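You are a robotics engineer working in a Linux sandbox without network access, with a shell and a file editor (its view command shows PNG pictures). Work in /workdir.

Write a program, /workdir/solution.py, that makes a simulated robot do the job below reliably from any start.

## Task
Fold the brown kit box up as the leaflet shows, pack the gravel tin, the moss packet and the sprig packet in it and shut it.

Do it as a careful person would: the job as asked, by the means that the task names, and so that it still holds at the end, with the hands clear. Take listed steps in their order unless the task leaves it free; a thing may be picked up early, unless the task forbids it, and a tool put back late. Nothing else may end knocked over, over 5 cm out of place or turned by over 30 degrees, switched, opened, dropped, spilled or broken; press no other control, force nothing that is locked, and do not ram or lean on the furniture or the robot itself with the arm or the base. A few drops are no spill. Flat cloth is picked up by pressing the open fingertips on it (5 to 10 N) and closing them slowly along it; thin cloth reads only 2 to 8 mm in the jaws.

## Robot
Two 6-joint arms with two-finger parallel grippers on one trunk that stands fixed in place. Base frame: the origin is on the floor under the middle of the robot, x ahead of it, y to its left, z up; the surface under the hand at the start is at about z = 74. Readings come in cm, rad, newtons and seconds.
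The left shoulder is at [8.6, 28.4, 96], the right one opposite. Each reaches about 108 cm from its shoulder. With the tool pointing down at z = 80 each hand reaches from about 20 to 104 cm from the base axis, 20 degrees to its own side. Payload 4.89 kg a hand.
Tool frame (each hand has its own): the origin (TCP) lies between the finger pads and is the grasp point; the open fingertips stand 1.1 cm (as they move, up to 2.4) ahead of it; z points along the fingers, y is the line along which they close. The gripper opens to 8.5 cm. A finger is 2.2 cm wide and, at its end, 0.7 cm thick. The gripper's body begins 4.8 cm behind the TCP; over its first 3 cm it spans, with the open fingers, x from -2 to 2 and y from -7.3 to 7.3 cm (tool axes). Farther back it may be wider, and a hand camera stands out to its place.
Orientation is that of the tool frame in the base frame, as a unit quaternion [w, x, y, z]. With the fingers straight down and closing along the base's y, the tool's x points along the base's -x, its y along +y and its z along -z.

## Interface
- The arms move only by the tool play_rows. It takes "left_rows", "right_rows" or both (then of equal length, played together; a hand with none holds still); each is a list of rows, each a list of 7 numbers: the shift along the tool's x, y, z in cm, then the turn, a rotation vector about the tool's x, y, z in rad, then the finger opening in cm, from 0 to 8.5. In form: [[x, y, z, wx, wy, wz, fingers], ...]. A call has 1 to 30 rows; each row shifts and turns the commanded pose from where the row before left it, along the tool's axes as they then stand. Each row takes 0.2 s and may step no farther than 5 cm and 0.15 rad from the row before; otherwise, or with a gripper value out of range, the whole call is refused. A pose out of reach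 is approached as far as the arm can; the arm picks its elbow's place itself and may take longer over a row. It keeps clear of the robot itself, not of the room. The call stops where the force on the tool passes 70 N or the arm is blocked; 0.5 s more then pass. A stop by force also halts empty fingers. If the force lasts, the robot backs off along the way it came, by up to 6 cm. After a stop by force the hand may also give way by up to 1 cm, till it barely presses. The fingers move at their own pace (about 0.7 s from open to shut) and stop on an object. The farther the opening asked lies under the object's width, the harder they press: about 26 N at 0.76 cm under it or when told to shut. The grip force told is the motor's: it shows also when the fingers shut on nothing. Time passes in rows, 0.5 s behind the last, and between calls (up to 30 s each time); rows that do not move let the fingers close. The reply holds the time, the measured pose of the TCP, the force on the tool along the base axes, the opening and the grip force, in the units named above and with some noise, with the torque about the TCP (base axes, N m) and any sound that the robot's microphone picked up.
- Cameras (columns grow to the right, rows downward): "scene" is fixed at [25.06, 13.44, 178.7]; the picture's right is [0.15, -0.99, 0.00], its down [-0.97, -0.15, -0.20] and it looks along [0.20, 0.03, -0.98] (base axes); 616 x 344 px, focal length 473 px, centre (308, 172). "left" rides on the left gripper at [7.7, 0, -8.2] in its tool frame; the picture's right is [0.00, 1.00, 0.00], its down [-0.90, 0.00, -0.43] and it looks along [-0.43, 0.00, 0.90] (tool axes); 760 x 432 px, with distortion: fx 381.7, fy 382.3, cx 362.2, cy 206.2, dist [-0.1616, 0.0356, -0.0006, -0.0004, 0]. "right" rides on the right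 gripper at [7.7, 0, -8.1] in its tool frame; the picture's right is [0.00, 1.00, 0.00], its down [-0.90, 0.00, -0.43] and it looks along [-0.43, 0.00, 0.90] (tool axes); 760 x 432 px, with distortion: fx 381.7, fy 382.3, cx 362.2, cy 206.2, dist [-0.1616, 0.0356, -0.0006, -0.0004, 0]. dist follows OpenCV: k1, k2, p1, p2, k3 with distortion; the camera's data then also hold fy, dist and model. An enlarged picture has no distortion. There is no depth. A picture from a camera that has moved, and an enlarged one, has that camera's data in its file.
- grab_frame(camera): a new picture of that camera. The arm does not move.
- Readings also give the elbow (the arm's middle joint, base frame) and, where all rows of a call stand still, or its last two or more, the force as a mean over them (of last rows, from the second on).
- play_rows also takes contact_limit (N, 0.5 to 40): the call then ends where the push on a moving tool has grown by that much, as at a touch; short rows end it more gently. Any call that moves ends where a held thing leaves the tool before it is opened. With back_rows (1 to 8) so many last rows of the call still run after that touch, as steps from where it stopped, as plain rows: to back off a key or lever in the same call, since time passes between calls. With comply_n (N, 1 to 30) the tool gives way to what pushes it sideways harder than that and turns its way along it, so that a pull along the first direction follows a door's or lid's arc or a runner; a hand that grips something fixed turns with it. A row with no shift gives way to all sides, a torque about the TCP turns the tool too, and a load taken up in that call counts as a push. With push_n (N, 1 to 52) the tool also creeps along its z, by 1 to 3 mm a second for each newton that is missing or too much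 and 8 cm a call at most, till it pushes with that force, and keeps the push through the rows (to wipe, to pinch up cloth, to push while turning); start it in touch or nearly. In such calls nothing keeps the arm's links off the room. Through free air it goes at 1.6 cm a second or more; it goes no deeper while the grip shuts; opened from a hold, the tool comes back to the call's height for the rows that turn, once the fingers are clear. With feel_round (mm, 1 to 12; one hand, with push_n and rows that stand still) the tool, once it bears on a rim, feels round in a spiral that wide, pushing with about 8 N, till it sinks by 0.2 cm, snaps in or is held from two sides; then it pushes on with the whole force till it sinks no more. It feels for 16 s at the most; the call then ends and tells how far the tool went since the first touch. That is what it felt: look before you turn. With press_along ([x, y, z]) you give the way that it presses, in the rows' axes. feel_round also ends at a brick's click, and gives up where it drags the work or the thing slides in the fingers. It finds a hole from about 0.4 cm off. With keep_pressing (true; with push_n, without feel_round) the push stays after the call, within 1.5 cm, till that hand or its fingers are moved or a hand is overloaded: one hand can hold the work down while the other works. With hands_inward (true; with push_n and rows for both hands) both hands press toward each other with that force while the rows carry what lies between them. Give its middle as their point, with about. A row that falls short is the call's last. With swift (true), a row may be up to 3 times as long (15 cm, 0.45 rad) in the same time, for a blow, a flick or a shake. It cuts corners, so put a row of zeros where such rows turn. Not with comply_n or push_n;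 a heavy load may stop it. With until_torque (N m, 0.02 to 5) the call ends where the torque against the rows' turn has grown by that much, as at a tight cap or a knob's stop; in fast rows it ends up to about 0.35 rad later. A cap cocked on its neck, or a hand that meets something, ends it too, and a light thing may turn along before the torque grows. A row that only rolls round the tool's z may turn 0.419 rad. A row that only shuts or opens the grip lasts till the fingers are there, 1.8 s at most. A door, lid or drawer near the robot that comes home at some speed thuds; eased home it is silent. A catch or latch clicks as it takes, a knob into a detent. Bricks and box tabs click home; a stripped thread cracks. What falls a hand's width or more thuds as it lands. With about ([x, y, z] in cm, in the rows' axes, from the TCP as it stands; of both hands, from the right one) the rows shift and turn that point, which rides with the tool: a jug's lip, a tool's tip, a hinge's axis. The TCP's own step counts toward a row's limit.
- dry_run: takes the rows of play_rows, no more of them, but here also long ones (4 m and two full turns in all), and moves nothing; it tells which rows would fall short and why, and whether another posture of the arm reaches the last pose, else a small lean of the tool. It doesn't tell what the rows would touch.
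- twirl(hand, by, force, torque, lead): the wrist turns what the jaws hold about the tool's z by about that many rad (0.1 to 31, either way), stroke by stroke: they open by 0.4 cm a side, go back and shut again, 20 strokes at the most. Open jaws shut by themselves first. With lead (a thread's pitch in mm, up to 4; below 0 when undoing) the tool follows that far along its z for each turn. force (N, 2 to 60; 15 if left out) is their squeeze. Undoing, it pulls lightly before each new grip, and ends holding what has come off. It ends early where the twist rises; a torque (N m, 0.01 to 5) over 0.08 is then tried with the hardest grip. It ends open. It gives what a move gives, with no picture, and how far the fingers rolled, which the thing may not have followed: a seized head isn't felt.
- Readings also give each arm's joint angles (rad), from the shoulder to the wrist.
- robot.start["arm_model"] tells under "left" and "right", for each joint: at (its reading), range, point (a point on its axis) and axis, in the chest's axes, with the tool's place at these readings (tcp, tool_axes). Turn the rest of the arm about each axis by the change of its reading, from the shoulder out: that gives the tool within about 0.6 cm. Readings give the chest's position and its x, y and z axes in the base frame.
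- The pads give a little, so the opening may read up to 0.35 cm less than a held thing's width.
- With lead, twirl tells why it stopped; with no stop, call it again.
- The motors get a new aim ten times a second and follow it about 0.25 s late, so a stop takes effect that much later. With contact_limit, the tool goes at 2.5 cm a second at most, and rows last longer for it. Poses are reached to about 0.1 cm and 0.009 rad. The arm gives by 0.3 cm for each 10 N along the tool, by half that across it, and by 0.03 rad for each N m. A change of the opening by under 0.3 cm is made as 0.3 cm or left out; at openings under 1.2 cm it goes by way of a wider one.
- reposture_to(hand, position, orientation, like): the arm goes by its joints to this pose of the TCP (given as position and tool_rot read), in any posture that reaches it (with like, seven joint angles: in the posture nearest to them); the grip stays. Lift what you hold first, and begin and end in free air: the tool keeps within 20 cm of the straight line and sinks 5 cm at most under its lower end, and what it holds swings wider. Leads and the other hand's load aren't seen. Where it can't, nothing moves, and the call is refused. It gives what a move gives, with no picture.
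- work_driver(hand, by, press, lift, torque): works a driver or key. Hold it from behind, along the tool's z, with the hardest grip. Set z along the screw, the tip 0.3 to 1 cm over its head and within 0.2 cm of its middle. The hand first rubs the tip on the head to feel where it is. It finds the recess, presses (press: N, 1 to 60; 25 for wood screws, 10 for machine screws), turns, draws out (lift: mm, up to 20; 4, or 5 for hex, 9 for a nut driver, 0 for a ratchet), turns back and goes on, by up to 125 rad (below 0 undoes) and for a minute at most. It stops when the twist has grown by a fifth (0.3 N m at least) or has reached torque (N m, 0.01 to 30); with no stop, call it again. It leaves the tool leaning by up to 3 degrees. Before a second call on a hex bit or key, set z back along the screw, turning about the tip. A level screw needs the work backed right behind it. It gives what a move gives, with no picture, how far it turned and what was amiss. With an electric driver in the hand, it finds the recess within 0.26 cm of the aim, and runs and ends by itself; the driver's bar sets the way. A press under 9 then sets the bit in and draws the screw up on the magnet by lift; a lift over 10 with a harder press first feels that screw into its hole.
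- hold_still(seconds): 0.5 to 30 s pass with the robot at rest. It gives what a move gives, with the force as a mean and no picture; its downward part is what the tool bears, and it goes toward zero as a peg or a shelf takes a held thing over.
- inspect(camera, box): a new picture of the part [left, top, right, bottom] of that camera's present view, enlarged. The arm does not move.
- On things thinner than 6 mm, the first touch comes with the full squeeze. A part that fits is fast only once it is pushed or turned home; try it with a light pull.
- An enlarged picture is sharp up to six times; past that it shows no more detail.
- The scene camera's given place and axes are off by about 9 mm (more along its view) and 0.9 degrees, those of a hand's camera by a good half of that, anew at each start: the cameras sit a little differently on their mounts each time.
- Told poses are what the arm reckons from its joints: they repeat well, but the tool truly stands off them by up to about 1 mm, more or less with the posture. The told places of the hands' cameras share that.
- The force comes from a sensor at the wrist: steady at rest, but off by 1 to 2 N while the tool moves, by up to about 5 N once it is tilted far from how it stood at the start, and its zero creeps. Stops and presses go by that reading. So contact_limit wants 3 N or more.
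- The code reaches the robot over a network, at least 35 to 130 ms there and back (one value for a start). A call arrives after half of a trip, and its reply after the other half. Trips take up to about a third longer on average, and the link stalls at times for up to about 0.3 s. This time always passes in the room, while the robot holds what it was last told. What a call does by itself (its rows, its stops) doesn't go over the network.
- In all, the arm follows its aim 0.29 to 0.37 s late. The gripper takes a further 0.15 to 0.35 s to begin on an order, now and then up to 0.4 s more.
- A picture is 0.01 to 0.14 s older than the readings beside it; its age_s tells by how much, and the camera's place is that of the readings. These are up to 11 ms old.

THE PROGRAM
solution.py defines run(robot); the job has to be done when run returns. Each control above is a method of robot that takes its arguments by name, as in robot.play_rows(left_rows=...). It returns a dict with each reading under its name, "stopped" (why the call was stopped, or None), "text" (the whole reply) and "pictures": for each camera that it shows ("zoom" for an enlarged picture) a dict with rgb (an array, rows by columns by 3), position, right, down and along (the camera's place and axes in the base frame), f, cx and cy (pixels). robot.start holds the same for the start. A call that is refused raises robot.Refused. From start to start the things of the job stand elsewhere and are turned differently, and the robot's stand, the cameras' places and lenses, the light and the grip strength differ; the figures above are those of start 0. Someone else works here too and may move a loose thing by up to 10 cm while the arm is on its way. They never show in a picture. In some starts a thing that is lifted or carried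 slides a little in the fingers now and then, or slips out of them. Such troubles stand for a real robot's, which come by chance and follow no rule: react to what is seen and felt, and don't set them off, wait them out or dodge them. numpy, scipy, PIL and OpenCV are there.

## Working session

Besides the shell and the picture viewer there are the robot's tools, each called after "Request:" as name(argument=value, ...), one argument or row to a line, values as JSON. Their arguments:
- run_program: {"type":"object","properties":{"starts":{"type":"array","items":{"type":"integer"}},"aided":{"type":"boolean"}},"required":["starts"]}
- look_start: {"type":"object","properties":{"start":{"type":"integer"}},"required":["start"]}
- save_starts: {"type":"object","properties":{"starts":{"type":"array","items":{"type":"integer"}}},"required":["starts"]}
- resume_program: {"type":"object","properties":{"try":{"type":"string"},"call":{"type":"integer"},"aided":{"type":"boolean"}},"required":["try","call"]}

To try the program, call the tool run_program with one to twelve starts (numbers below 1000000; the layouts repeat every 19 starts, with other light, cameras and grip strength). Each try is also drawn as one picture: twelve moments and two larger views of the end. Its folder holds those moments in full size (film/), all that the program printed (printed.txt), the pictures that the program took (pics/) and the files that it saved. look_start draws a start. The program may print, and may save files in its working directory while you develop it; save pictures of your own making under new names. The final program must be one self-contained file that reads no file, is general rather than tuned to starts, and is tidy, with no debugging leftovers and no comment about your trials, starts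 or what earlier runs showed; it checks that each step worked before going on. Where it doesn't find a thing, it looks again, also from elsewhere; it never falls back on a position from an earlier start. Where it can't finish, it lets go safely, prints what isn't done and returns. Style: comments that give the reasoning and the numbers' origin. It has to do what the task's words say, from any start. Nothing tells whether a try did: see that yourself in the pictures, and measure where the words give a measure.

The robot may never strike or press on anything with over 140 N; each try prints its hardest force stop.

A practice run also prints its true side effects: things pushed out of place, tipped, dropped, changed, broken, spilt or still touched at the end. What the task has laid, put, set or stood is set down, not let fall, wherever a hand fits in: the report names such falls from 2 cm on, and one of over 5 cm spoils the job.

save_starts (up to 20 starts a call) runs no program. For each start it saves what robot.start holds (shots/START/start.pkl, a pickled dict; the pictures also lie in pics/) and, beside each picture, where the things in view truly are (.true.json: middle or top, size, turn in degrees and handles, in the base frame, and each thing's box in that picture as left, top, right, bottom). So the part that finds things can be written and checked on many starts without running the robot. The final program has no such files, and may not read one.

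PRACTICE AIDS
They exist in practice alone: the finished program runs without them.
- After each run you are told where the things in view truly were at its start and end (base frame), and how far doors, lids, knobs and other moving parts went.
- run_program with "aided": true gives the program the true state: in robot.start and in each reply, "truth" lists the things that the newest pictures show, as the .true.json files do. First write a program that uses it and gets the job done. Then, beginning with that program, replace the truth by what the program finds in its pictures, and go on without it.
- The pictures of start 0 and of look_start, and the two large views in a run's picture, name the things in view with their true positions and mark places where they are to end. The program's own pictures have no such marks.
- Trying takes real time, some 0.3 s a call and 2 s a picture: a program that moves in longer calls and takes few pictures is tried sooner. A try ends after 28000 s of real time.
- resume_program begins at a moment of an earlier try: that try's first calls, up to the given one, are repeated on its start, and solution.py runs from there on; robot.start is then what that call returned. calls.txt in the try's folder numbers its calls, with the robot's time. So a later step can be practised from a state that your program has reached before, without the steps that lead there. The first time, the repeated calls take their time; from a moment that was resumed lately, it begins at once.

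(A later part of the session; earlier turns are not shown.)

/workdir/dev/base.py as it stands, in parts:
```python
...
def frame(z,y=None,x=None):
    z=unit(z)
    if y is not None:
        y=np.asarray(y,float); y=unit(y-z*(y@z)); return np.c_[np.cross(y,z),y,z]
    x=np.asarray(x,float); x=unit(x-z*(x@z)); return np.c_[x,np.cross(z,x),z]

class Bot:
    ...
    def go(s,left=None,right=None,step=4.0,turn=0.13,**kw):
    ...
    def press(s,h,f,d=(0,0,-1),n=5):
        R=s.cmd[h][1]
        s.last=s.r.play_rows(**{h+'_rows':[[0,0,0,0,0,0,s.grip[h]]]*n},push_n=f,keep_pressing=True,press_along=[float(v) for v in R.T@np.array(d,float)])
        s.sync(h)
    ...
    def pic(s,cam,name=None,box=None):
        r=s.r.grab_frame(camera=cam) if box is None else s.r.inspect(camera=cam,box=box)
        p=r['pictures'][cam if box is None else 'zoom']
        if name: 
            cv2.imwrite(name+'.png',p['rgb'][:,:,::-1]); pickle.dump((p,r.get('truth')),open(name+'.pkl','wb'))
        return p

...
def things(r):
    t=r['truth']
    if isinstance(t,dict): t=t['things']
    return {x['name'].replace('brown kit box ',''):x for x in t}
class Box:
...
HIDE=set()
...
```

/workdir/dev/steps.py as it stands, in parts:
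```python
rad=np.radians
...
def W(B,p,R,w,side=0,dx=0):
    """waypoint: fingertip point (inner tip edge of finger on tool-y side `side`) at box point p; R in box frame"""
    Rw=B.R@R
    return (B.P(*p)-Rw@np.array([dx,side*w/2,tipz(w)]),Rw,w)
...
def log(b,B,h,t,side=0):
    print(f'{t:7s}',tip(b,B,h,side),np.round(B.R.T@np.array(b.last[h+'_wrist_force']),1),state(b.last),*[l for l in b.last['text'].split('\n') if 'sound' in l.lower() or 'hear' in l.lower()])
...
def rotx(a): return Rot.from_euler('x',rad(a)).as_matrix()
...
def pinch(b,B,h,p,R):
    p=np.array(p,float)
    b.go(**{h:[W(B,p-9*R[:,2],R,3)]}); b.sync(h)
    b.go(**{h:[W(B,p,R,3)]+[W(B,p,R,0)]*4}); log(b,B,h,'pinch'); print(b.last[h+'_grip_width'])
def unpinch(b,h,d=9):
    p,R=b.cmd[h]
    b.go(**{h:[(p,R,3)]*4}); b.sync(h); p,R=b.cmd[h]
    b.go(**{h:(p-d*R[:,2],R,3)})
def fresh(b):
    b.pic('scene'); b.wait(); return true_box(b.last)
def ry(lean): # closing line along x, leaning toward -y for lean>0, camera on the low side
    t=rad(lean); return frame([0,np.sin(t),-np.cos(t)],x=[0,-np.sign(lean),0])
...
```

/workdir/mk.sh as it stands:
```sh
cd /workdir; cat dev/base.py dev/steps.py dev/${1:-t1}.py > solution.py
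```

```bash
cd /workdir && cat > dev/t2.py <<'E'
def run(robot):
    HIDE.update('LFE RFE WT IW LBE RBE'.split())
    b=Bot(robot); b.grip['right']=5; B=fresh(b); V=frame([0,0,-1],x=[-1,0,0]); O=Box((0,0),0)
    b.go(right=[W(B,(0,5,14),V,3)])
    p=np.array([0,-9.32,2.4]); pinch(b,B,'right',p,V)
    piv=np.array([0,-9.8,0]); tl=lambda a:W(B,piv+rotx(a)@(p-piv),rotx(a)@V,0)
    def pl(H,r,a,lean):
        R=ry(-lean); t=rad(a); d=np.array([0,np.cos(t),np.sin(t)]); n=np.array([0,np.sin(t),-np.cos(t)])
        # finger outline corners (tip, and where it passes the lid's end)
        C=np.array([[u,0,0] for u in(-1.1,1.1)])@R.T
        s=-(C@n); k=np.exp(4*(s-s.max())); c=k@C/k.sum()
        return W(B,np.array(H)+(r-c@d)*d+(0.15+s.max())*n,R,0)
    L=ry(-45)
    def edge(a):
        E=np.array([0,9.65,0.15])+23.75*np.array([0,np.cos(rad(a)),np.sin(rad(a))])
        return W(B,E+1.1*L[:,0]+2.5*L[:,2],L,0)
    b.go(left=[W(B,(0,40,10),L,0),W(B,(0,37,2),L,0)])
    for a in(6,12):
        b.go(right=[tl(a-4),tl(a-2),tl(a)],step=0.5); log(b,B,'right',f't'); print(things(b.last)['lid flap']['pivot'],b.last['right_moment'])
    b.go(left=edge(9),step=1); log(b,B,'left','under')
    b.go(left=[edge(10),edge(14),edge(18)],right=[tl(8),tl(4),tl(0)],step=1); log(b,B,'left','down')
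    b.go(left=[edge(a) for a in range(22,47,4)],step=2); log(b,B,'left','45')
    b.go(left=[pl((0,9.65,0.15),21,a,45) for a in range(50,71,5)],step=2); log(b,B,'left','70')
    b.go(left=[pl((0,9.65,0.15),21,a,45) for a in range(75,96,5)],step=2); log(b,B,'left','95')
    unpinch(b,'right',5)
    b.go(right=[W(B,(0,-11,8),ry(30),0),W(B,(0,-8.7,6.8),ry(30),0)]); b.go(right=W(B,(0,-8.7,5),ry(30),0),step=0.15,contact_limit=3); b.press('right',10); log(b,B,'right','held')
    H=(0,9.65,5.45); lean=lambda a:np.interp(a,(100,180),(45,10))
    for a in (110,125,140,150,160,165):
        b.go(left=[pl(H,15.2,x,lean(x)) for x in (a-5,a)],step=1.5); log(b,B,'left',f'a{a}')
    b.pic('scene','s0'); b.pic('left','s1')
E
sh mk.sh t2
```

```text
(no output)
```

Request:
resume_program(
  try="044_start0",
  call=288,
  aided=true,
)

```text
start 0: the program ran to its end; ended at 598 s after 26 calls; force stops 0; side effects: refill roll is still touched; refill lid is still touched; refill flap is still touched; picture: runs/046_start0/film.png
truly, at the start (base frame, cm): brown kit box middle [42.5, 22.5, 74.1], turned -8.0 degrees; gravel tin middle [48.6, -15.0, 75.0], turned -128.0 degrees; brown kit box inside top [42.5, 22.7, 74.3], turned -8.0 degrees; moss packet middle [36.6, -18.9, 75.0], turned 28.0 degrees; sprig packet middle [67.0, -2.5, 75.0], turned -123.0 degrees; leaflet middle [77.9, 28.3, 87.3], turned -91.0 degrees; brown kit box right lid wing middle [56.8, 45.1, 74.1], turned to 0.0 degrees (shut 90.0, open 0.0); brown kit box right back ear middle [56.0, 32.9, 74.1], turned to 0.0 degrees (shut 90.0, open 0.0); brown kit box lid middle [46.0, 46.4, 74.1], turned to 0.0 degrees (shut 90.0, open 0.0); brown kit box back wall middle [44.3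, 34.7, 74.1], turned to -0.0 degrees (shut 90.0, open 0.0); brown kit box right side middle [54.2, 20.8, 74.1], turned to 0.0 degrees (shut 90.0, open 0.0); brown kit box lid flap middle [47.7, 57.6, 74.1], turned to 0.0 degrees (shut 90.0, open 0.0); brown kit box right front ear middle [52.4, 8.6, 74.1], turned to -0.0 degrees (shut 90.0, open 0.0); brown kit box left lid wing middle [35.4, 48.3, 74.1], turned to 0.0 degrees (shut 90.0, open 0.0); brown kit box left back ear middle [32.6, 36.4, 74.1], turned to 0.0 degrees (shut 90.0, open 0.0); brown kit box inner wall middle [39.8, 4.4, 74.1], turned to -0.0 degrees (shut 90.0, open 0.0)
truly, at the end (base frame, cm): brown kit box middle [42.2, -8.1, 74.1], turned 0.0 degrees; gravel tin middle [46.6, -10.9, 75.3], turned -128.0 degrees; moss packet middle [39.0, -10.9, 75.3], turned 0.0 degrees; sprig packet middle [42.2, -4.2, 75.3], turned 179.0 degrees; brown kit box lid flap middle [42.2, -15.8, 82.0], turned to 113.6 degrees (shut 90.0, open 0.0); brown kit box wall top middle [42.2, -17.5, 79.5], turned to 89.1 degrees (shut 90.0, open 0.0); brown kit box front wall middle [42.2, -17.8, 76.8], turned to 89.5 degrees (shut 90.0, open 0.0); brown kit box lid middle [42.2, -7.3, 81.8], turned to 74.6 degrees (shut 90.0, open 0.0); brown kit box left lid wing middle [33.5, -8.2, 79.9], turned to 91.8 degrees (shut 90.0, open 0.0); brown kit box right lid wing middle [50.8, -8.2, 79.9], turned to 91.9 degrees (shut 90.0, open 0.0); brown kit box left side middle [33.0, -8.1, 76.8], turned to 89.2 degrees (shut 90.0, open 0.0); brown kit box right side middle [51.4, -8.1, 76.8], turned to 89.2 degrees (shut 90.0, open 0.0)
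truly, parts that move: brown kit box right lid wing turns from 90 (shut) to 0 (open) degrees: 0 at the start, 0 to 92 on the way, 91.9 at the end; brown kit box right back ear turns from 90 (shut) to 0 (open) degrees: 0 at the start, 0 to 90 on the way, 90 at the end; brown kit box lid turns from 90 (shut) to 0 (open) degrees: 0 at the start, -1.4 to 74.6 on the way, 74.6 at the end; brown kit box back wall turns from 90 (shut) to 0 (open) degrees: -0 at the start, -0 to 90.5 on the way, 90.5 at the end; brown kit box right side turns from 90 (shut) to 0 (open) degrees: 0 at the start, 0 to 89.3 on the way, 89.2 at the end; brown kit box lid flap turns from 90 (shut) to 0 (open) degrees: 0 at the start, 0 to 113.6 on the way, 113.6 at the end; brown kit box right front ear turns from 90 (shut) to 0 (open) degrees: -0 at the start, -0 to -0 on the way, -0 at the end; brown kit box left lid wing turns from 90 (shut) to 0 (open) degrees: 0 at the start, 0 to 91.9 on the way, 91.8 at the end
pinch   [ 0.01 -9.33  2.38] [ 0.  -0.8  0. ] LS=89 RS=89 BW=0 LID=-1 LW=92 RW=92 FL=93 | [42.2, -8.0, 74.2] 0 t0
0.97
t       [ 0.04 -9.6   2.4 ] [ 0.1 -0.2 -0.1] LS=89 RS=89 BW=1 LID=-1 LW=92 RW=92 FL=93 | [42.2, -8.1, 75.0] 0 t5
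[42.2, 25.0, 77.9] [-0.16, 0.01, 0.0]
t       [ 0.03 -9.9   2.39] [ 0.1 -0.4 -0.4] LS=89 RS=89 BW=1 LID=-1 LW=92 RW=92 FL=93 | [42.2, -8.3, 76.0] 0 t11
[42.1, 24.3, 82.2] [-0.1, -0.07, -0.01]
under   [-0.15 32.15  1.37] [-0.8  2.3 -1. ] LS=89 RS=89 BW=1 LID=-1 LW=92 RW=92 FL=93 | [42.1, -8.3, 76.0] 0 t11
down    [-0.15 31.3   4.92] [-0.2  2.5 -1.7] LS=89 RS=89 BW=18 LW=92 RW=92 FL=93 | [42.2, -8.1, 74.2] 0 t0
45      [-0.19 25.15 14.68] [ 0.3  1.8 -1.3] LS=89 RS=89 BW=42 LID=6 LW=92 RW=92 FL=93 | [42.2, -8.1, 74.2] 0 t0
70      [-0.16 17.74 19.02] [ 0.4  2.4 -1.7] LS=89 RS=89 BW=65 LID=7 LW=92 RW=92 FL=93 | [42.2, -8.1, 74.2] 0 t0
95      [-0.18  8.77 20.27] [ 0.3  2.6 -1.2] LS=89 RS=89 BW=88 LID=9 LW=92 RW=92 FL=93 | [42.2, -8.1, 74.2] 0 t0
held    [ 0.06 -8.68  6.13] [-1.2 -1.2  9.3] LS=89 RS=89 BW=89 LID=8 LW=92 RW=92 FL=93 | [42.2, -8.1, 74.1] 0 t0
a110    [-0.21  5.48 19.06] [ 0.2  3.8 -0.7] LS=89 RS=89 BW=90 LID=19 LW=92 RW=92 FL=93 | [42.2, -8.1, 74.2] 0 t0
a125    [-0.2   1.96 17.42] [ 0.4  2.8 -0.4] LS=89 RS=89 BW=90 LID=34 LW=92 RW=92 FL=93 | [42.2, -8.1, 74.2] 0 t0
a140    [-0.24 -1.08 15.  ] [-0.1  2.3 -0.2] LS=89 RS=89 BW=90 LID=49 LW=92 RW=92 FL=93 | [42.2, -8.1, 74.1] 0 t0
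a150    [-0.23 -2.83 13.03] [0.5 2.5 0.5] LS=89 RS=89 BW=90 LID=59 LW=92 RW=92 FL=93 | [42.2, -8.1, 74.1] 0 t0
a160    [-0.23 -4.4  10.75] [-0.2  2.7  1.7] LS=89 RS=89 BW=90 LID=70 LW=92 RW=92 FL=106 | [42.2, -8.1, 74.1] 0 t0
a165    [-0.22 -5.04  9.55] [0.2 3.1 1.5] LS=89 RS=89 BW=90 LID=75 LW=92 RW=92 FL=114 | [42.2, -8.1, 74.1] 0 t0
```

```bash
cd /workdir; ls; cat dev/base.py; cat dev/steps.py; cat dev/t2.py
```

```text
dev
mk.sh
pics
runs
shots
solution.py
start0
import numpy as np, cv2, pickle, time
from scipy.spatial.transform import Rotation as Rot
np.set_printoptions(precision=2, suppress=True, linewidth=200)

def quat2R(q): return Rot.from_quat([q[1],q[2],q[3],q[0]]).as_matrix()
def R2quat(R):
    q=Rot.from_matrix(R).as_quat(); return [float(q[3]),float(q[0]),float(q[1]),float(q[2])]
def unit(v):
    v=np.asarray(v,float); return v/np.linalg.norm(v)
def frame(z,y=None,x=None):
    z=unit(z)
    if y is not None:
        y=np.asarray(y,float); y=unit(y-z*(y@z)); return np.c_[np.cross(y,z),y,z]
    x=np.asarray(x,float); x=unit(x-z*(x@z)); return np.c_[x,np.cross(z,x),z]

class Bot:
    def __init__(s,robot):
        s.r=robot; s.last=robot.start
        s.grip={h:min(8.5,s.last[h+'_grip_width']) for h in('left','right')}
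        s.cmd={h:s.pose(h) for h in s.grip}
    def sync(s,*hs):
        for h in hs: s.cmd[h]=s.pose(h)
    def pose(s,h): return np.array(s.last[h+'_position'],float),quat2R(s.last[h+'_tool_rot'])
    def rows(s,h,wps,n):
        p,R=s.cmd[h]; out=[]
        for (p1,R1,g),k in zip(wps,n):
            rv=Rot.from_matrix(R.T@R1).as_rotvec()/k; d=(np.asarray(p1,float)-p)/k
            for i in range(k):
                out.append([*map(float,R.T@d),*map(float,rv),float(g)])
                R=R@Rot.from_rotvec(rv).as_matrix()
            p=np.asarray(p1,float)
        return out
    def go(s,left=None,right=None,step=4.0,turn=0.13,**kw):
        W={h:w for h,w in(('left',left),('right',right)) if w is not None}
        for h in W:
            if isinstance(W[h],tuple): W[h]=[W[h]]
            L=[]
            for w in W[h]:
                if len(w)==3: s.grip[h]=w[2]
                L.append((np.asarray(w[0],float),w[1],s.grip[h]))
            W[h]=L
        m=max(len(w) for w in W.values()); n=[1]*m
        for h in W:
            W[h]+= [W[h][-1]]*(m-len(W[h]))
            p,R=s.cmd[h]
            for i,(p1,R1,g) in enumerate(W[h]):
                n[i]=max(n[i],int(np.ceil(np.linalg.norm(p1-p)/step)),int(np.ceil(Rot.from_matrix(R.T@R1).magnitude()/turn)))
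                p,R=p1,R1
        rows={h:s.rows(h,W[h],n) for h in W}
        for i in range(0,sum(n),30):
            s.last=s.r.play_rows(**{h+'_rows':rows[h][i:i+30] for h in W},**kw)
            if s.last['stopped']:
                if 'as much as was asked' not in s.last['stopped']: print('STOPPED',s.last['stopped'])
                s.sync(*W); break
            if 'out of reach' in s.last['text']:
                raise RuntimeError([l for l in s.last['text'].split('\n') if 'out of reach' in l])
        else:
            for h in W: s.cmd[h]=W[h][-1][:2]
        return s.last
    def press(s,h,f,d=(0,0,-1),n=5):
        R=s.cmd[h][1]
        s.last=s.r.play_rows(**{h+'_rows':[[0,0,0,0,0,0,s.grip[h]]]*n},push_n=f,keep_pressing=True,press_along=[float(v) for v in R.T@np.array(d,float)])
        s.sync(h)
    def wait(s,t=0.5):
        s.last=s.r.hold_still(seconds=t)
    def pic(s,cam,name=None,box=None):
        r=s.r.grab_frame(camera=cam) if box is None else s.r.inspect(camera=cam,box=box)
        p=r['pictures'][cam if box is None else 'zoom']
        if name: 
            cv2.imwrite(name+'.png',p['rgb'][:,:,::-1]); pickle.dump((p,r.get('truth')),open(name+'.pkl','wb'))
        return p

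PIV={'back wall':(0,9.65),'front wall':(0,-9.65),'left side':(-9.15,0),'right side':(9.15,0)}
FLAT={'back wall':((0,12.3),(0,9.65)),'front wall':((0,-12.3),(0,-9.65)),'inner wall':((0,-18.26),(0,-15.63)),'left back ear':((-11.8,12.27),(-11.86,9.35)),
'left front ear':((-11.8,-12.27),(-11.86,-9.35)),'left lid wing':((-10.77,24.5),(-8.67,24.15)),'left side':((-11.8,0),(-9.15,0)),'lid':((0,24.12),(0,14.95)),'lid flap':((0,35.47),(0,33.25)),
'right back ear':((11.8,12.27),(11.86,9.35)),'right front ear':((11.8,-12.27),(11.86,-9.35)),'right lid wing':((10.77,24.5),(8.67,24.15)),'right side':((11.8,0),(9.15,0)),'wall top':((0,-15.3),(0,-14.96))}
def things(r):
    t=r['truth']
    if isinstance(t,dict): t=t['things']
    return {x['name'].replace('brown kit box ',''):x for x in t}
class Box:
    def __init__(s,c,a): s.c=np.array([c[0],c[1],74.0]); s.a=a; s.R=Rot.from_euler('z',a).as_matrix()
    def P(s,x,y,z): return s.c+s.R@np.array([x,y,z],float)
    def F(s,z,y=None,x=None): return s.R@frame(z,y,x)
    def inv(s,p): return s.R.T@(np.asarray(p)-s.c)
def true_box(r,flat=False):
    T=things(r); A=[(0,0)]; B=[T['brown kit box']['centre'][:2]]
    for n,t in T.items():
        if flat and n in FLAT: A+=list(FLAT[n]); B+=[t['centre'][:2],t['pivot'][:2]]
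        elif n in PIV: A.append(PIV[n]); B.append(t['pivot'][:2])
    A=np.array(A,float);B=np.array(B,float); a=A-A.mean(0); b=B-B.mean(0)
    ang=np.arctan2((a[:,0]*b[:,1]-a[:,1]*b[:,0]).sum(),(a*b).sum()) if len(A)>2 else np.radians(T['brown kit box']['yaw'])
    R=np.array([[np.cos(ang),-np.sin(ang)],[np.sin(ang),np.cos(ang)]])
    return Box(B.mean(0)-R@A.mean(0),ang)
SH={'left side':'LS','right side':'RS','left front ear':'LFE','right front ear':'RFE','left back ear':'LBE','right back ear':'RBE','front wall':'FW','wall top':'WT','inner wall':'IW','back wall':'BW','lid':'LID','left lid wing':'LW','right lid wing':'RW','lid flap':'FL'}
HIDE=set()
def state(r,B=None):
    T=things(r); s=' '.join(f"{v}={T[k]['now']:.0f}" for k,v in SH.items() if k in T and abs(T[k]['now'])>0.4 and v not in HIDE)
    if 'brown kit box' in T:
        t=T['brown kit box']; s+=f" | {t['centre']} {t['yaw']:.0f} t{t['tilt']}"
    return s
def rep(b,B,tag,hands=('left','right')):
    r=b.last; s=f'{tag:8s}'
    for h in hands: s+=f" {h[0]}:{B.inv(r[h+'_position'])} F{B.R.T@np.array(r[h+'_wrist_force'])}"
    snd=[l for l in r['text'].split('\n') if 'sound' in l.lower() or 'heard' in l.lower()]
    print(s,state(r),*snd)

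rad=np.radians
def tipz(w): return 1.09+0.92*(np.sqrt(5.705**2-(w/2-0.5)**2)-4.3)
def W(B,p,R,w,side=0,dx=0):
    """waypoint: fingertip point (inner tip edge of finger on tool-y side `side`) at box point p; R in box frame"""
    Rw=B.R@R
    return (B.P(*p)-Rw@np.array([dx,side*w/2,tipz(w)]),Rw,w)
def tip(b,B,h,side=0,dx=0):
    p,R=b.pose(h); w=b.grip[h]
    return B.inv(p+R@np.array([dx,side*w/2,tipz(w)]))
def log(b,B,h,t,side=0):
    print(f'{t:7s}',tip(b,B,h,side),np.round(B.R.T@np.array(b.last[h+'_wrist_force']),1),state(b.last),*[l for l in b.last['text'].split('\n') if 'sound' in l.lower() or 'hear' in l.lower()])
def hold(b,B,h,x,y,lean,f=40,w=8.5,high=8):
    t=rad(lean); sg=np.sign(lean)
    R=frame([0,-np.sin(t),-np.cos(t)],x=[0,sg,0])
    b.go(**{h:[W(B,(x,y,high),R,w),W(B,(x,y,1.4),R,w)]})
    b.go(**{h:W(B,(x,y,-0.2),R,w)},step=0.15,contact_limit=4)
    b.press(h,f)
def up(b,h,d):
    p,R=b.cmd[h]
    for i in range(2):
        if not b.go(**{h:(p+[0,0,d],R)})['stopped']: break
def lift(b,B,h,hinge,out,L,R0,top=70,pre=12,lean=5,dbg=False,curl=0):
    """hinge: (x,y) point on hinge; out: unit outward; R0 vertical tool with y along +-out"""
    o=np.array([*out,0.]); H=np.array([*hinge,0.]); Z=np.array([0,0,1.])
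    side=int(np.sign(R0[:,1]@o))
    R=Rot.from_rotvec(np.cross(Z,o)*rad(lean)).as_matrix()@R0
    w=lambda r,z:W(B,H+r*o+z*Z,R,8.5,side)
    b.go(**{h:[w(L+0.7,9),w(L+0.7,0.6)]})
    b.go(**{h:w(L+0.7,-0.3)},step=0.1,contact_limit=3)
    z=max(tip(b,B,h,side)[2],-0.08)
    F0=np.array(b.last[h+'_wrist_force'])
    push=lambda:(B.R.T@(np.array(b.last[h+'_wrist_force'])-F0))@o
    r=L-0.5
    b.go(**{h:[w(L+0.6,z-0.15),w(r,z-0.15)]},step=0.2)
    for i in range(3):
        if abs(push()-pre)<1.5: break
        r-=np.clip((pre-push())/24,-0.4,0.4); b.go(**{h:w(r,z-0.15)},step=0.15)
    log(b,B,h,f'pre{r:.2f}',side)
    def arc(a):
        q=r-curl*min(a/30,1); a=rad(a)
        return w(q*np.cos(a),z+q*np.sin(a))
    if dbg:
        for a in np.arange(10,top+1,10):
            b.go(**{h:[arc(a) for a in [a-7.5,a-5,a-2.5,a]]},step=0.5); log(b,B,h,f'l{a}',side)
    else:
        b.go(**{h:[arc(a) for a in np.linspace(0,top,25)[1:]]},step=0.5)
        log(b,B,h,'lifted',side)
    return w,side
def overfold(b,B,h,w,side,L,end,top=70):
    a=rad(top)
    b.go(**{h:[w(L*np.cos(a)+0.8,L*np.sin(a)+0.3),w(L+0.5,L*np.sin(a)),w(L+0.5,1.0)]},step=1.5)
    log(b,B,h,'out',side)
    path=[w(L*np.cos(a)+0.15*np.sin(a),max(1.0,L*np.sin(a)-1.1)) for a in rad(np.arange(30,91,7.5))]
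    r=L-1.1
    path+=[w(r*np.cos(a)+0.15*np.sin(a),0.15+r*np.sin(a)-0.15*np.cos(a)) for a in rad(np.linspace(90,end,7)[1:])]
    b.go(**{h:path},step=1); b.wait(6); log(b,B,h,'over',side)
    b.go(**{h:path[::-1][1:7]+[w(1.5,L-1),w(1.5,9)]},step=1.5); log(b,B,h,'free',side)
def ear(b,B,h,sx,sy,end,r=4.3,z=1.4):
    H=np.array([9.4*sx,9.35*sy,z])
    d=lambda a:np.array([-sx*np.sin(a),sy*np.cos(a),0]); n=lambda a:np.array([sx*np.cos(a),sy*np.sin(a),0])
    ne=n(rad(end)); R=frame([0,0,-1],x=ne if (sy<0)==(h=='right') else -ne)
    def w(a,gap=0,dz=0):
        sup=1.1*abs(n(a)@R[:,0])+0.9*abs(n(a)@R[:,1])
        return W(B,H+r*d(a)+(0.15+sup+gap)*n(a)+[0,0,dz],R,0)
    b.go(**{h:[w(0,2,7),w(0,2)]})
    b.go(**{h:[w(a) for a in rad(np.linspace(0,90,12))]},step=1); log(b,B,h,'ear90')
    b.go(**{h:[w(a) for a in rad(np.linspace(90,end,8))]},step=1); b.wait(5); log(b,B,h,'ear')
    b.go(**{h:[w(a) for a in rad(np.linspace(end,70,6))]+[w(rad(70),0.3,7)]},step=2); log(b,B,h,'free')
def pusher(B,x,c,n,lean=0,rho=0.5):
    t=rad(lean); R=frame([0,np.sin(t),-np.cos(t)],x=[0,-1,0])
    n=np.array(n); ux=R[1:,0]; uz=R[1:,2]
    q=np.array(c)+(0.15+rho)*n+0.6*np.tanh(4*n@ux)*ux+rho*uz
    return W(B,(x,q[0],q[1]),R,0)
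def liftside(b,B,h,sx,X,hy,r,top,pre):
    """lift a panel hinged at y=hy by its edge x=sx*X, r (signed) from the hinge"""
    R0=frame([0,0,-1],x=[0,np.sign(r),0]); o=np.array([sx,0,0.]); side=int(np.sign(R0[:,1]@o))
    def w(x,a,z=0):
        R=Rot.from_rotvec(np.array([0,sx,0])*rad(5+min(a,40)/4)).as_matrix()@R0
        a=rad(a)
        return W(B,(sx*x,hy+r*np.cos(a),z+abs(r)*np.sin(a)),R,8.5,side)
    b.go(**{h:[w(X+0.7,0,9),w(X+0.7,0,0.6)]})
    b.go(**{h:w(X+0.7,0,-0.3)},step=0.1,contact_limit=3)
    z=max(tip(b,B,h,side)[2],-0.08)
    F0=np.array(b.last[h+'_wrist_force'])
    push=lambda:(B.R.T@(np.array(b.last[h+'_wrist_force'])-F0))@o
    x=X-0.4
    b.go(**{h:[w(X+0.6,0,z-0.15),w(x,0,z-0.15)]},step=0.2)
    for i in range(4):
        log(b,B,h,f'pre{x:.2f}',side)
        if abs(push()-pre)<1: break
        x-=np.clip((pre-push())/14,-0.4,0.4); b.go(**{h:w(x,0,z-0.15)},step=0.15)
    for a in np.arange(10,top+1,10):
        b.go(**{h:[w(x,a,z) for a in [a-7.5,a-5,a-2.5,a]]},step=0.5); log(b,B,h,f'l{a}',side)
    b.go(**{h:[w(X+1.5,top,z),w(X+1.5,top,z+6)]},step=1.5); log(b,B,h,'out',side)
def ytool(lean):
    t=rad(lean); return frame([0,np.sin(t),-np.cos(t)],x=[-1,0,0])
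def ypush(B,x,c,n,lean=0):
    """closed fingers, closing line along box y, touching plane (c,n) (card mid-plane)"""
    R=ytool(lean); n=np.array(n); uy=R[1:,1]; uz=R[1:,2]
    sup=max((sy*a*uy-d*uz)@-n for sy in(-1,1) for a,d in((0.7,0),(1.25,0.6)))
    t=np.array([n[1],-n[0]])
    q=np.array(c)+(0.15+sup)*n+t*((0.9*np.tanh(3*n@uy)*uy)@t)
    return W(B,(x,q[0],q[1]),R,0)
def ear2(b,B,h,sx,sy,end,lean,r=4.2,z=3.0):
    H=np.array([9.15*sx,9.35*sy,z])
    d=lambda a:np.array([-sx*np.sin(a),sy*np.cos(a),0]); n=lambda a:np.array([sx*np.cos(a),sy*np.sin(a),0])
    ne=n(rad(end)); R=Rot.from_euler('y',rad(lean)).as_matrix()@frame([0,0,-1],x=ne if (sy<0)==(h=='right') else -ne)
    R=Rot.from_euler('y',rad(lean)).as_matrix()@frame([0,0,-1],x=[0,sy,0])
    top=(5.3-z)/np.cos(rad(lean))
    C=np.array([[u*1.1,v*t,-l] for u in(-1,1) for v in(-1,1) for t,l in((0.7,0),(1.25,0.6),(1.25,top))])@R.T
    def w(a,gap=0,dz=0):
        s=-(C@n(a)); k=np.exp(4*(s-s.max())); c=k@C/k.sum()
        return W(B,H+(r-c@d(a))*d(a)+(0.15+s.max()+gap)*n(a)+[0,0,dz],R,0)
    b.go(**{h:[w(0,1.2,7),w(0,1.2)]})
    b.go(**{h:[w(a) for a in rad(np.linspace(0,90,12))]},step=1); log(b,B,h,'ear90')
    b.go(**{h:[w(a) for a in rad(np.linspace(90,end,8))]},step=1); b.wait(5); log(b,B,h,'ear')
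    b.go(**{h:[w(a) for a in rad(np.linspace(end,70,6))]+[w(rad(70),0.3,7)]},step=2); log(b,B,h,'free')
def liftside2(b,B,h,sx,X,hy,r,top,pre,cam):
    R0=frame([0,0,-1],x=[0,cam,0]); o=np.array([sx,0,0.]); side=int(np.sign(R0[:,1]@o))
    def w(x,a,z=0):
        R=Rot.from_rotvec(np.array([0,sx,0])*rad(5+min(a,40)/4)).as_matrix()@R0
        a=rad(a)
        return W(B,(sx*x,hy+r*np.cos(a),z+abs(r)*np.sin(a)),R,8.5,side)
    b.go(**{h:[w(X+0.7,0,9),w(X+0.7,0,0.6)]})
    b.go(**{h:w(X+0.7,0,-0.3)},step=0.1,contact_limit=3)
    z=max(tip(b,B,h,side)[2],-0.08)
    F0=np.array(b.last[h+'_wrist_force'])
    push=lambda:(B.R.T@(np.array(b.last[h+'_wrist_force'])-F0))@o
    x=X-0.5
    b.go(**{h:[w(X+0.6,0,z-0.15),w(x,0,z-0.15)]},step=0.2)
    for i in range(4):
        log(b,B,h,f'pre{x:.2f}',side)
        if abs(push()-pre)<1.5: break
        x-=np.clip((pre-push())/20,-0.4,0.4); b.go(**{h:w(x,0,z-0.15)},step=0.15)
    for a in np.arange(4,top+1,4):
        b.go(**{h:[w(x,a-2,z),w(x,a,z)]},step=1); log(b,B,h,f'a{a}',side); print(np.degrees(true_box(b.last).a).round(2),np.round(b.last['right_wrist_force'],1))
        if a in(4,12,20): b.pic(h,f's{a:02d}')
    b.wait(5); log(b,B,h,f'top',side)
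    b.go(**{h:[w(X+1.5,top,z),w(X+1.5,top,z+6)]},step=1.5); log(b,B,h,'out',side)
def liftside3(b,B,h,sx,X,hy,r,top,pre,cam,lean=(5,15),n=16):
    R0=frame([0,0,-1],x=[0,cam,0]); o=np.array([sx,0,0.]); side=int(np.sign(R0[:,1]@o))
    def w(x,a,z=0):
        R=Rot.from_rotvec(np.array([0,sx,0])*rad(np.interp(a,(0,top),lean))).as_matrix()@R0
        a=rad(a)
        return W(B,(sx*x,hy+r*np.cos(a),z+abs(r)*np.sin(a)),R,8.5,side)
    b.go(**{h:[w(X+0.7,0,9),w(X+0.7,0,0.6)]})
    b.go(**{h:w(X+0.7,0,-0.3)},step=0.1,contact_limit=3)
    z=max(tip(b,B,h,side)[2],-0.08)
    x=X-0.3
    b.go(**{h:[w(X+0.6,0,z-0.15),w(x,0,z-0.15)]},step=0.2); log(b,B,h,'pre',side)
    b.go(**{h:[w(x,0,z-0.15)]*3+[w(x,a,z) for a in np.linspace(0,top,n)[1:]]},step=2,push_n=pre,press_along=[float(v) for v in b.cmd[h][1].T@B.R@-o]); log(b,B,h,f'top',side)
    print([l for l in b.last['text'].split('\n') if not l.startswith(('left','right','chest','time'))])
    b.wait(5); log(b,B,h,f'top',side); b.sync(h)
    b.go(**{h:[w(X+1.5,top,z),w(X+1.5,top,z+6)]},step=1.5); log(b,B,h,'out',side)
def liftside4(b,B,h,sx,X,hy,r,top,pre,cam,lean=(5,8),n=16,dbg=True):
    R0=frame([0,0,-1],x=[0,cam,0]); o=np.array([sx,0,0.]); side=int(np.sign(R0[:,1]@o))
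    def w(x,a,z=0):
        R=Rot.from_euler('x',rad(a)*np.sign(r)).as_matrix()@Rot.from_rotvec(np.array([0,sx,0])*rad(np.interp(a,(0,top),lean))).as_matrix()@R0
        a=rad(a)
        return W(B,(sx*x,hy+r*np.cos(a),z+abs(r)*np.sin(a)),R,8.5,side)
    b.go(**{h:[w(X+0.7,0,9),w(X+0.7,0,0.6)]})
    b.go(**{h:w(X+0.7,0,-0.3)},step=0.1,contact_limit=3)
    z=max(tip(b,B,h,side)[2],-0.08)
    x=X-0.5
    b.go(**{h:[w(X+0.6,0,z-0.15),w(x,0,z-0.15)]},step=0.2); log(b,B,h,'pre',side)
    for a in np.arange(8,top+1,8):
        b.go(**{h:[w(x-0.1,a-k,z) for k in(6,4,2,0)]},step=1); log(b,B,h,f'a{a}',side)
    b.wait(5); log(b,B,h,f'top',side)
    b.go(**{h:[w(X+1.5,top,z),w(X+1.5,top,z+6)]},step=1.5); log(b,B,h,'out',side)
def rotx(a): return Rot.from_euler('x',rad(a)).as_matrix()
def ytl(lean,cam=-1):
    t=rad(lean); return frame([0,np.sin(t),-np.cos(t)],x=[cam,0,0])
def pinch(b,B,h,p,R):
    p=np.array(p,float)
    b.go(**{h:[W(B,p-9*R[:,2],R,3)]}); b.sync(h)
    b.go(**{h:[W(B,p,R,3)]+[W(B,p,R,0)]*4}); log(b,B,h,'pinch'); print(b.last[h+'_grip_width'])
def unpinch(b,h,d=9):
    p,R=b.cmd[h]
    b.go(**{h:[(p,R,3)]*4}); b.sync(h); p,R=b.cmd[h]
    b.go(**{h:(p-d*R[:,2],R,3)})
def fresh(b):
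    b.pic('scene'); b.wait(); return true_box(b.last)
def ry(lean): # closing line along x, leaning toward -y for lean>0, camera on the low side
    t=rad(lean); return frame([0,np.sin(t),-np.cos(t)],x=[0,-np.sign(lean),0])
def fold(b,B,h,hinge,out,L,R0,end,gap=8.5,pre=11,top=70):
    o=np.array([*out,0.]); H=np.array([*hinge,0.]); Z=np.array([0,0,1.])
    side=int(np.sign(R0[:,1]@o))
    def w(r,z,lean=5): return W(B,H+r*o+z*Z,Rot.from_rotvec(np.cross(Z,o)*rad(lean)).as_matrix()@R0,gap,side)
    b.go(**{h:[w(L+0.7,9),w(L+0.7,0.6)]})
    b.go(**{h:w(L+0.7,-0.3)},step=0.1,contact_limit=3)
    z=max(tip(b,B,h,side)[2],-0.08)
    F0=np.array(b.last[h+'_wrist_force'])
    push=lambda:(B.R.T@(np.array(b.last[h+'_wrist_force'])-F0))@o
    r=L-0.5
    b.go(**{h:[w(L+0.6,z-0.15),w(r,z-0.15)]},step=0.2)
    for i in range(3):
        if abs(push()-pre)<1.5: break
        r-=np.clip((pre-push())/24,-0.4,0.4); b.go(**{h:w(r,z-0.15)},step=0.15)
    log(b,B,h,f'pre{r:.2f}',side)
    b.go(**{h:[w(r*np.cos(a),z+r*np.sin(a)) for a in rad(np.linspace(0,top,25)[1:])]},step=0.5); log(b,B,h,'lifted',side)
    a=rad(top)
    b.go(**{h:[w(L*np.cos(a)+0.8,L*np.sin(a)+0.3),w(L+0.5,L*np.sin(a)),w(L+0.5,0.8)]},step=1.5); log(b,B,h,'out',side)
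    path=[w(L*np.cos(a)+0.15*np.sin(a),max(0.8,L*np.sin(a)-1.1)) for a in rad(np.arange(30,91,7.5))]
    r=L-1.1
    path+=[w(r*np.cos(a)+0.15*np.sin(a),0.15+r*np.sin(a)-0.15*np.cos(a),np.interp(a,(1.6,2.8),(5,10))) for a in rad(np.linspace(90,end,9)[1:])]
    b.go(**{h:path},step=1); b.wait(6); log(b,B,h,'over',side)
    b.go(**{h:path[::-1][1:9]+[w(1.5,L-1),w(1.5,9)]},step=1.5); log(b,B,h,'free',side)
def run(robot):
    HIDE.update('LFE RFE WT IW LBE RBE'.split())
    b=Bot(robot); b.grip['right']=5; B=fresh(b); V=frame([0,0,-1],x=[-1,0,0]); O=Box((0,0),0)
    b.go(right=[W(B,(0,5,14),V,3)])
    p=np.array([0,-9.32,2.4]); pinch(b,B,'right',p,V)
    piv=np.array([0,-9.8,0]); tl=lambda a:W(B,piv+rotx(a)@(p-piv),rotx(a)@V,0)
    def pl(H,r,a,lean):
        R=ry(-lean); t=rad(a); d=np.array([0,np.cos(t),np.sin(t)]); n=np.array([0,np.sin(t),-np.cos(t)])
        # finger outline corners (tip, and where it passes the lid's end)
        C=np.array([[u,0,0] for u in(-1.1,1.1)])@R.T
        s=-(C@n); k=np.exp(4*(s-s.max())); c=k@C/k.sum()
        return W(B,np.array(H)+(r-c@d)*d+(0.15+s.max())*n,R,0)
    L=ry(-45)
    def edge(a):
        E=np.array([0,9.65,0.15])+23.75*np.array([0,np.cos(rad(a)),np.sin(rad(a))])
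        return W(B,E+1.1*L[:,0]+2.5*L[:,2],L,0)
    b.go(left=[W(B,(0,40,10),L,0),W(B,(0,37,2),L,0)])
    for a in(6,12):
        b.go(right=[tl(a-4),tl(a-2),tl(a)],step=0.5); log(b,B,'right',f't'); print(things(b.last)['lid flap']['pivot'],b.last['right_moment'])
    b.go(left=edge(9),step=1); log(b,B,'left','under')
    b.go(left=[edge(10),edge(14),edge(18)],right=[tl(8),tl(4),tl(0)],step=1); log(b,B,'left','down')
    b.go(left=[edge(a) for a in range(22,47,4)],step=2); log(b,B,'left','45')
    b.go(left=[pl((0,9.65,0.15),21,a,45) for a in range(50,71,5)],step=2); log(b,B,'left','70')
    b.go(left=[pl((0,9.65,0.15),21,a,45) for a in range(75,96,5)],step=2); log(b,B,'left','95')
    unpinch(b,'right',5)
    b.go(right=[W(B,(0,-11,8),ry(30),0),W(B,(0,-8.7,6.8),ry(30),0)]); b.go(right=W(B,(0,-8.7,5),ry(30),0),step=0.15,contact_limit=3); b.press('right',10); log(b,B,'right','held')
    H=(0,9.65,5.45); lean=lambda a:np.interp(a,(100,180),(45,10))
    for a in (110,125,140,150,160,165):
        b.go(left=[pl(H,15.2,x,lean(x)) for x in (a-5,a)],step=1.5); log(b,B,'left',f'a{a}')
    b.pic('scene','s0'); b.pic('left','s1')
```

```bash
cd /workdir; ls -d */ ; ls tries 2>/dev/null | tail -20; find . -maxdepth 2 -name "046*"
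```

```text
dev/
pics/
runs/
shots/
start0/
./runs/046_start0
```

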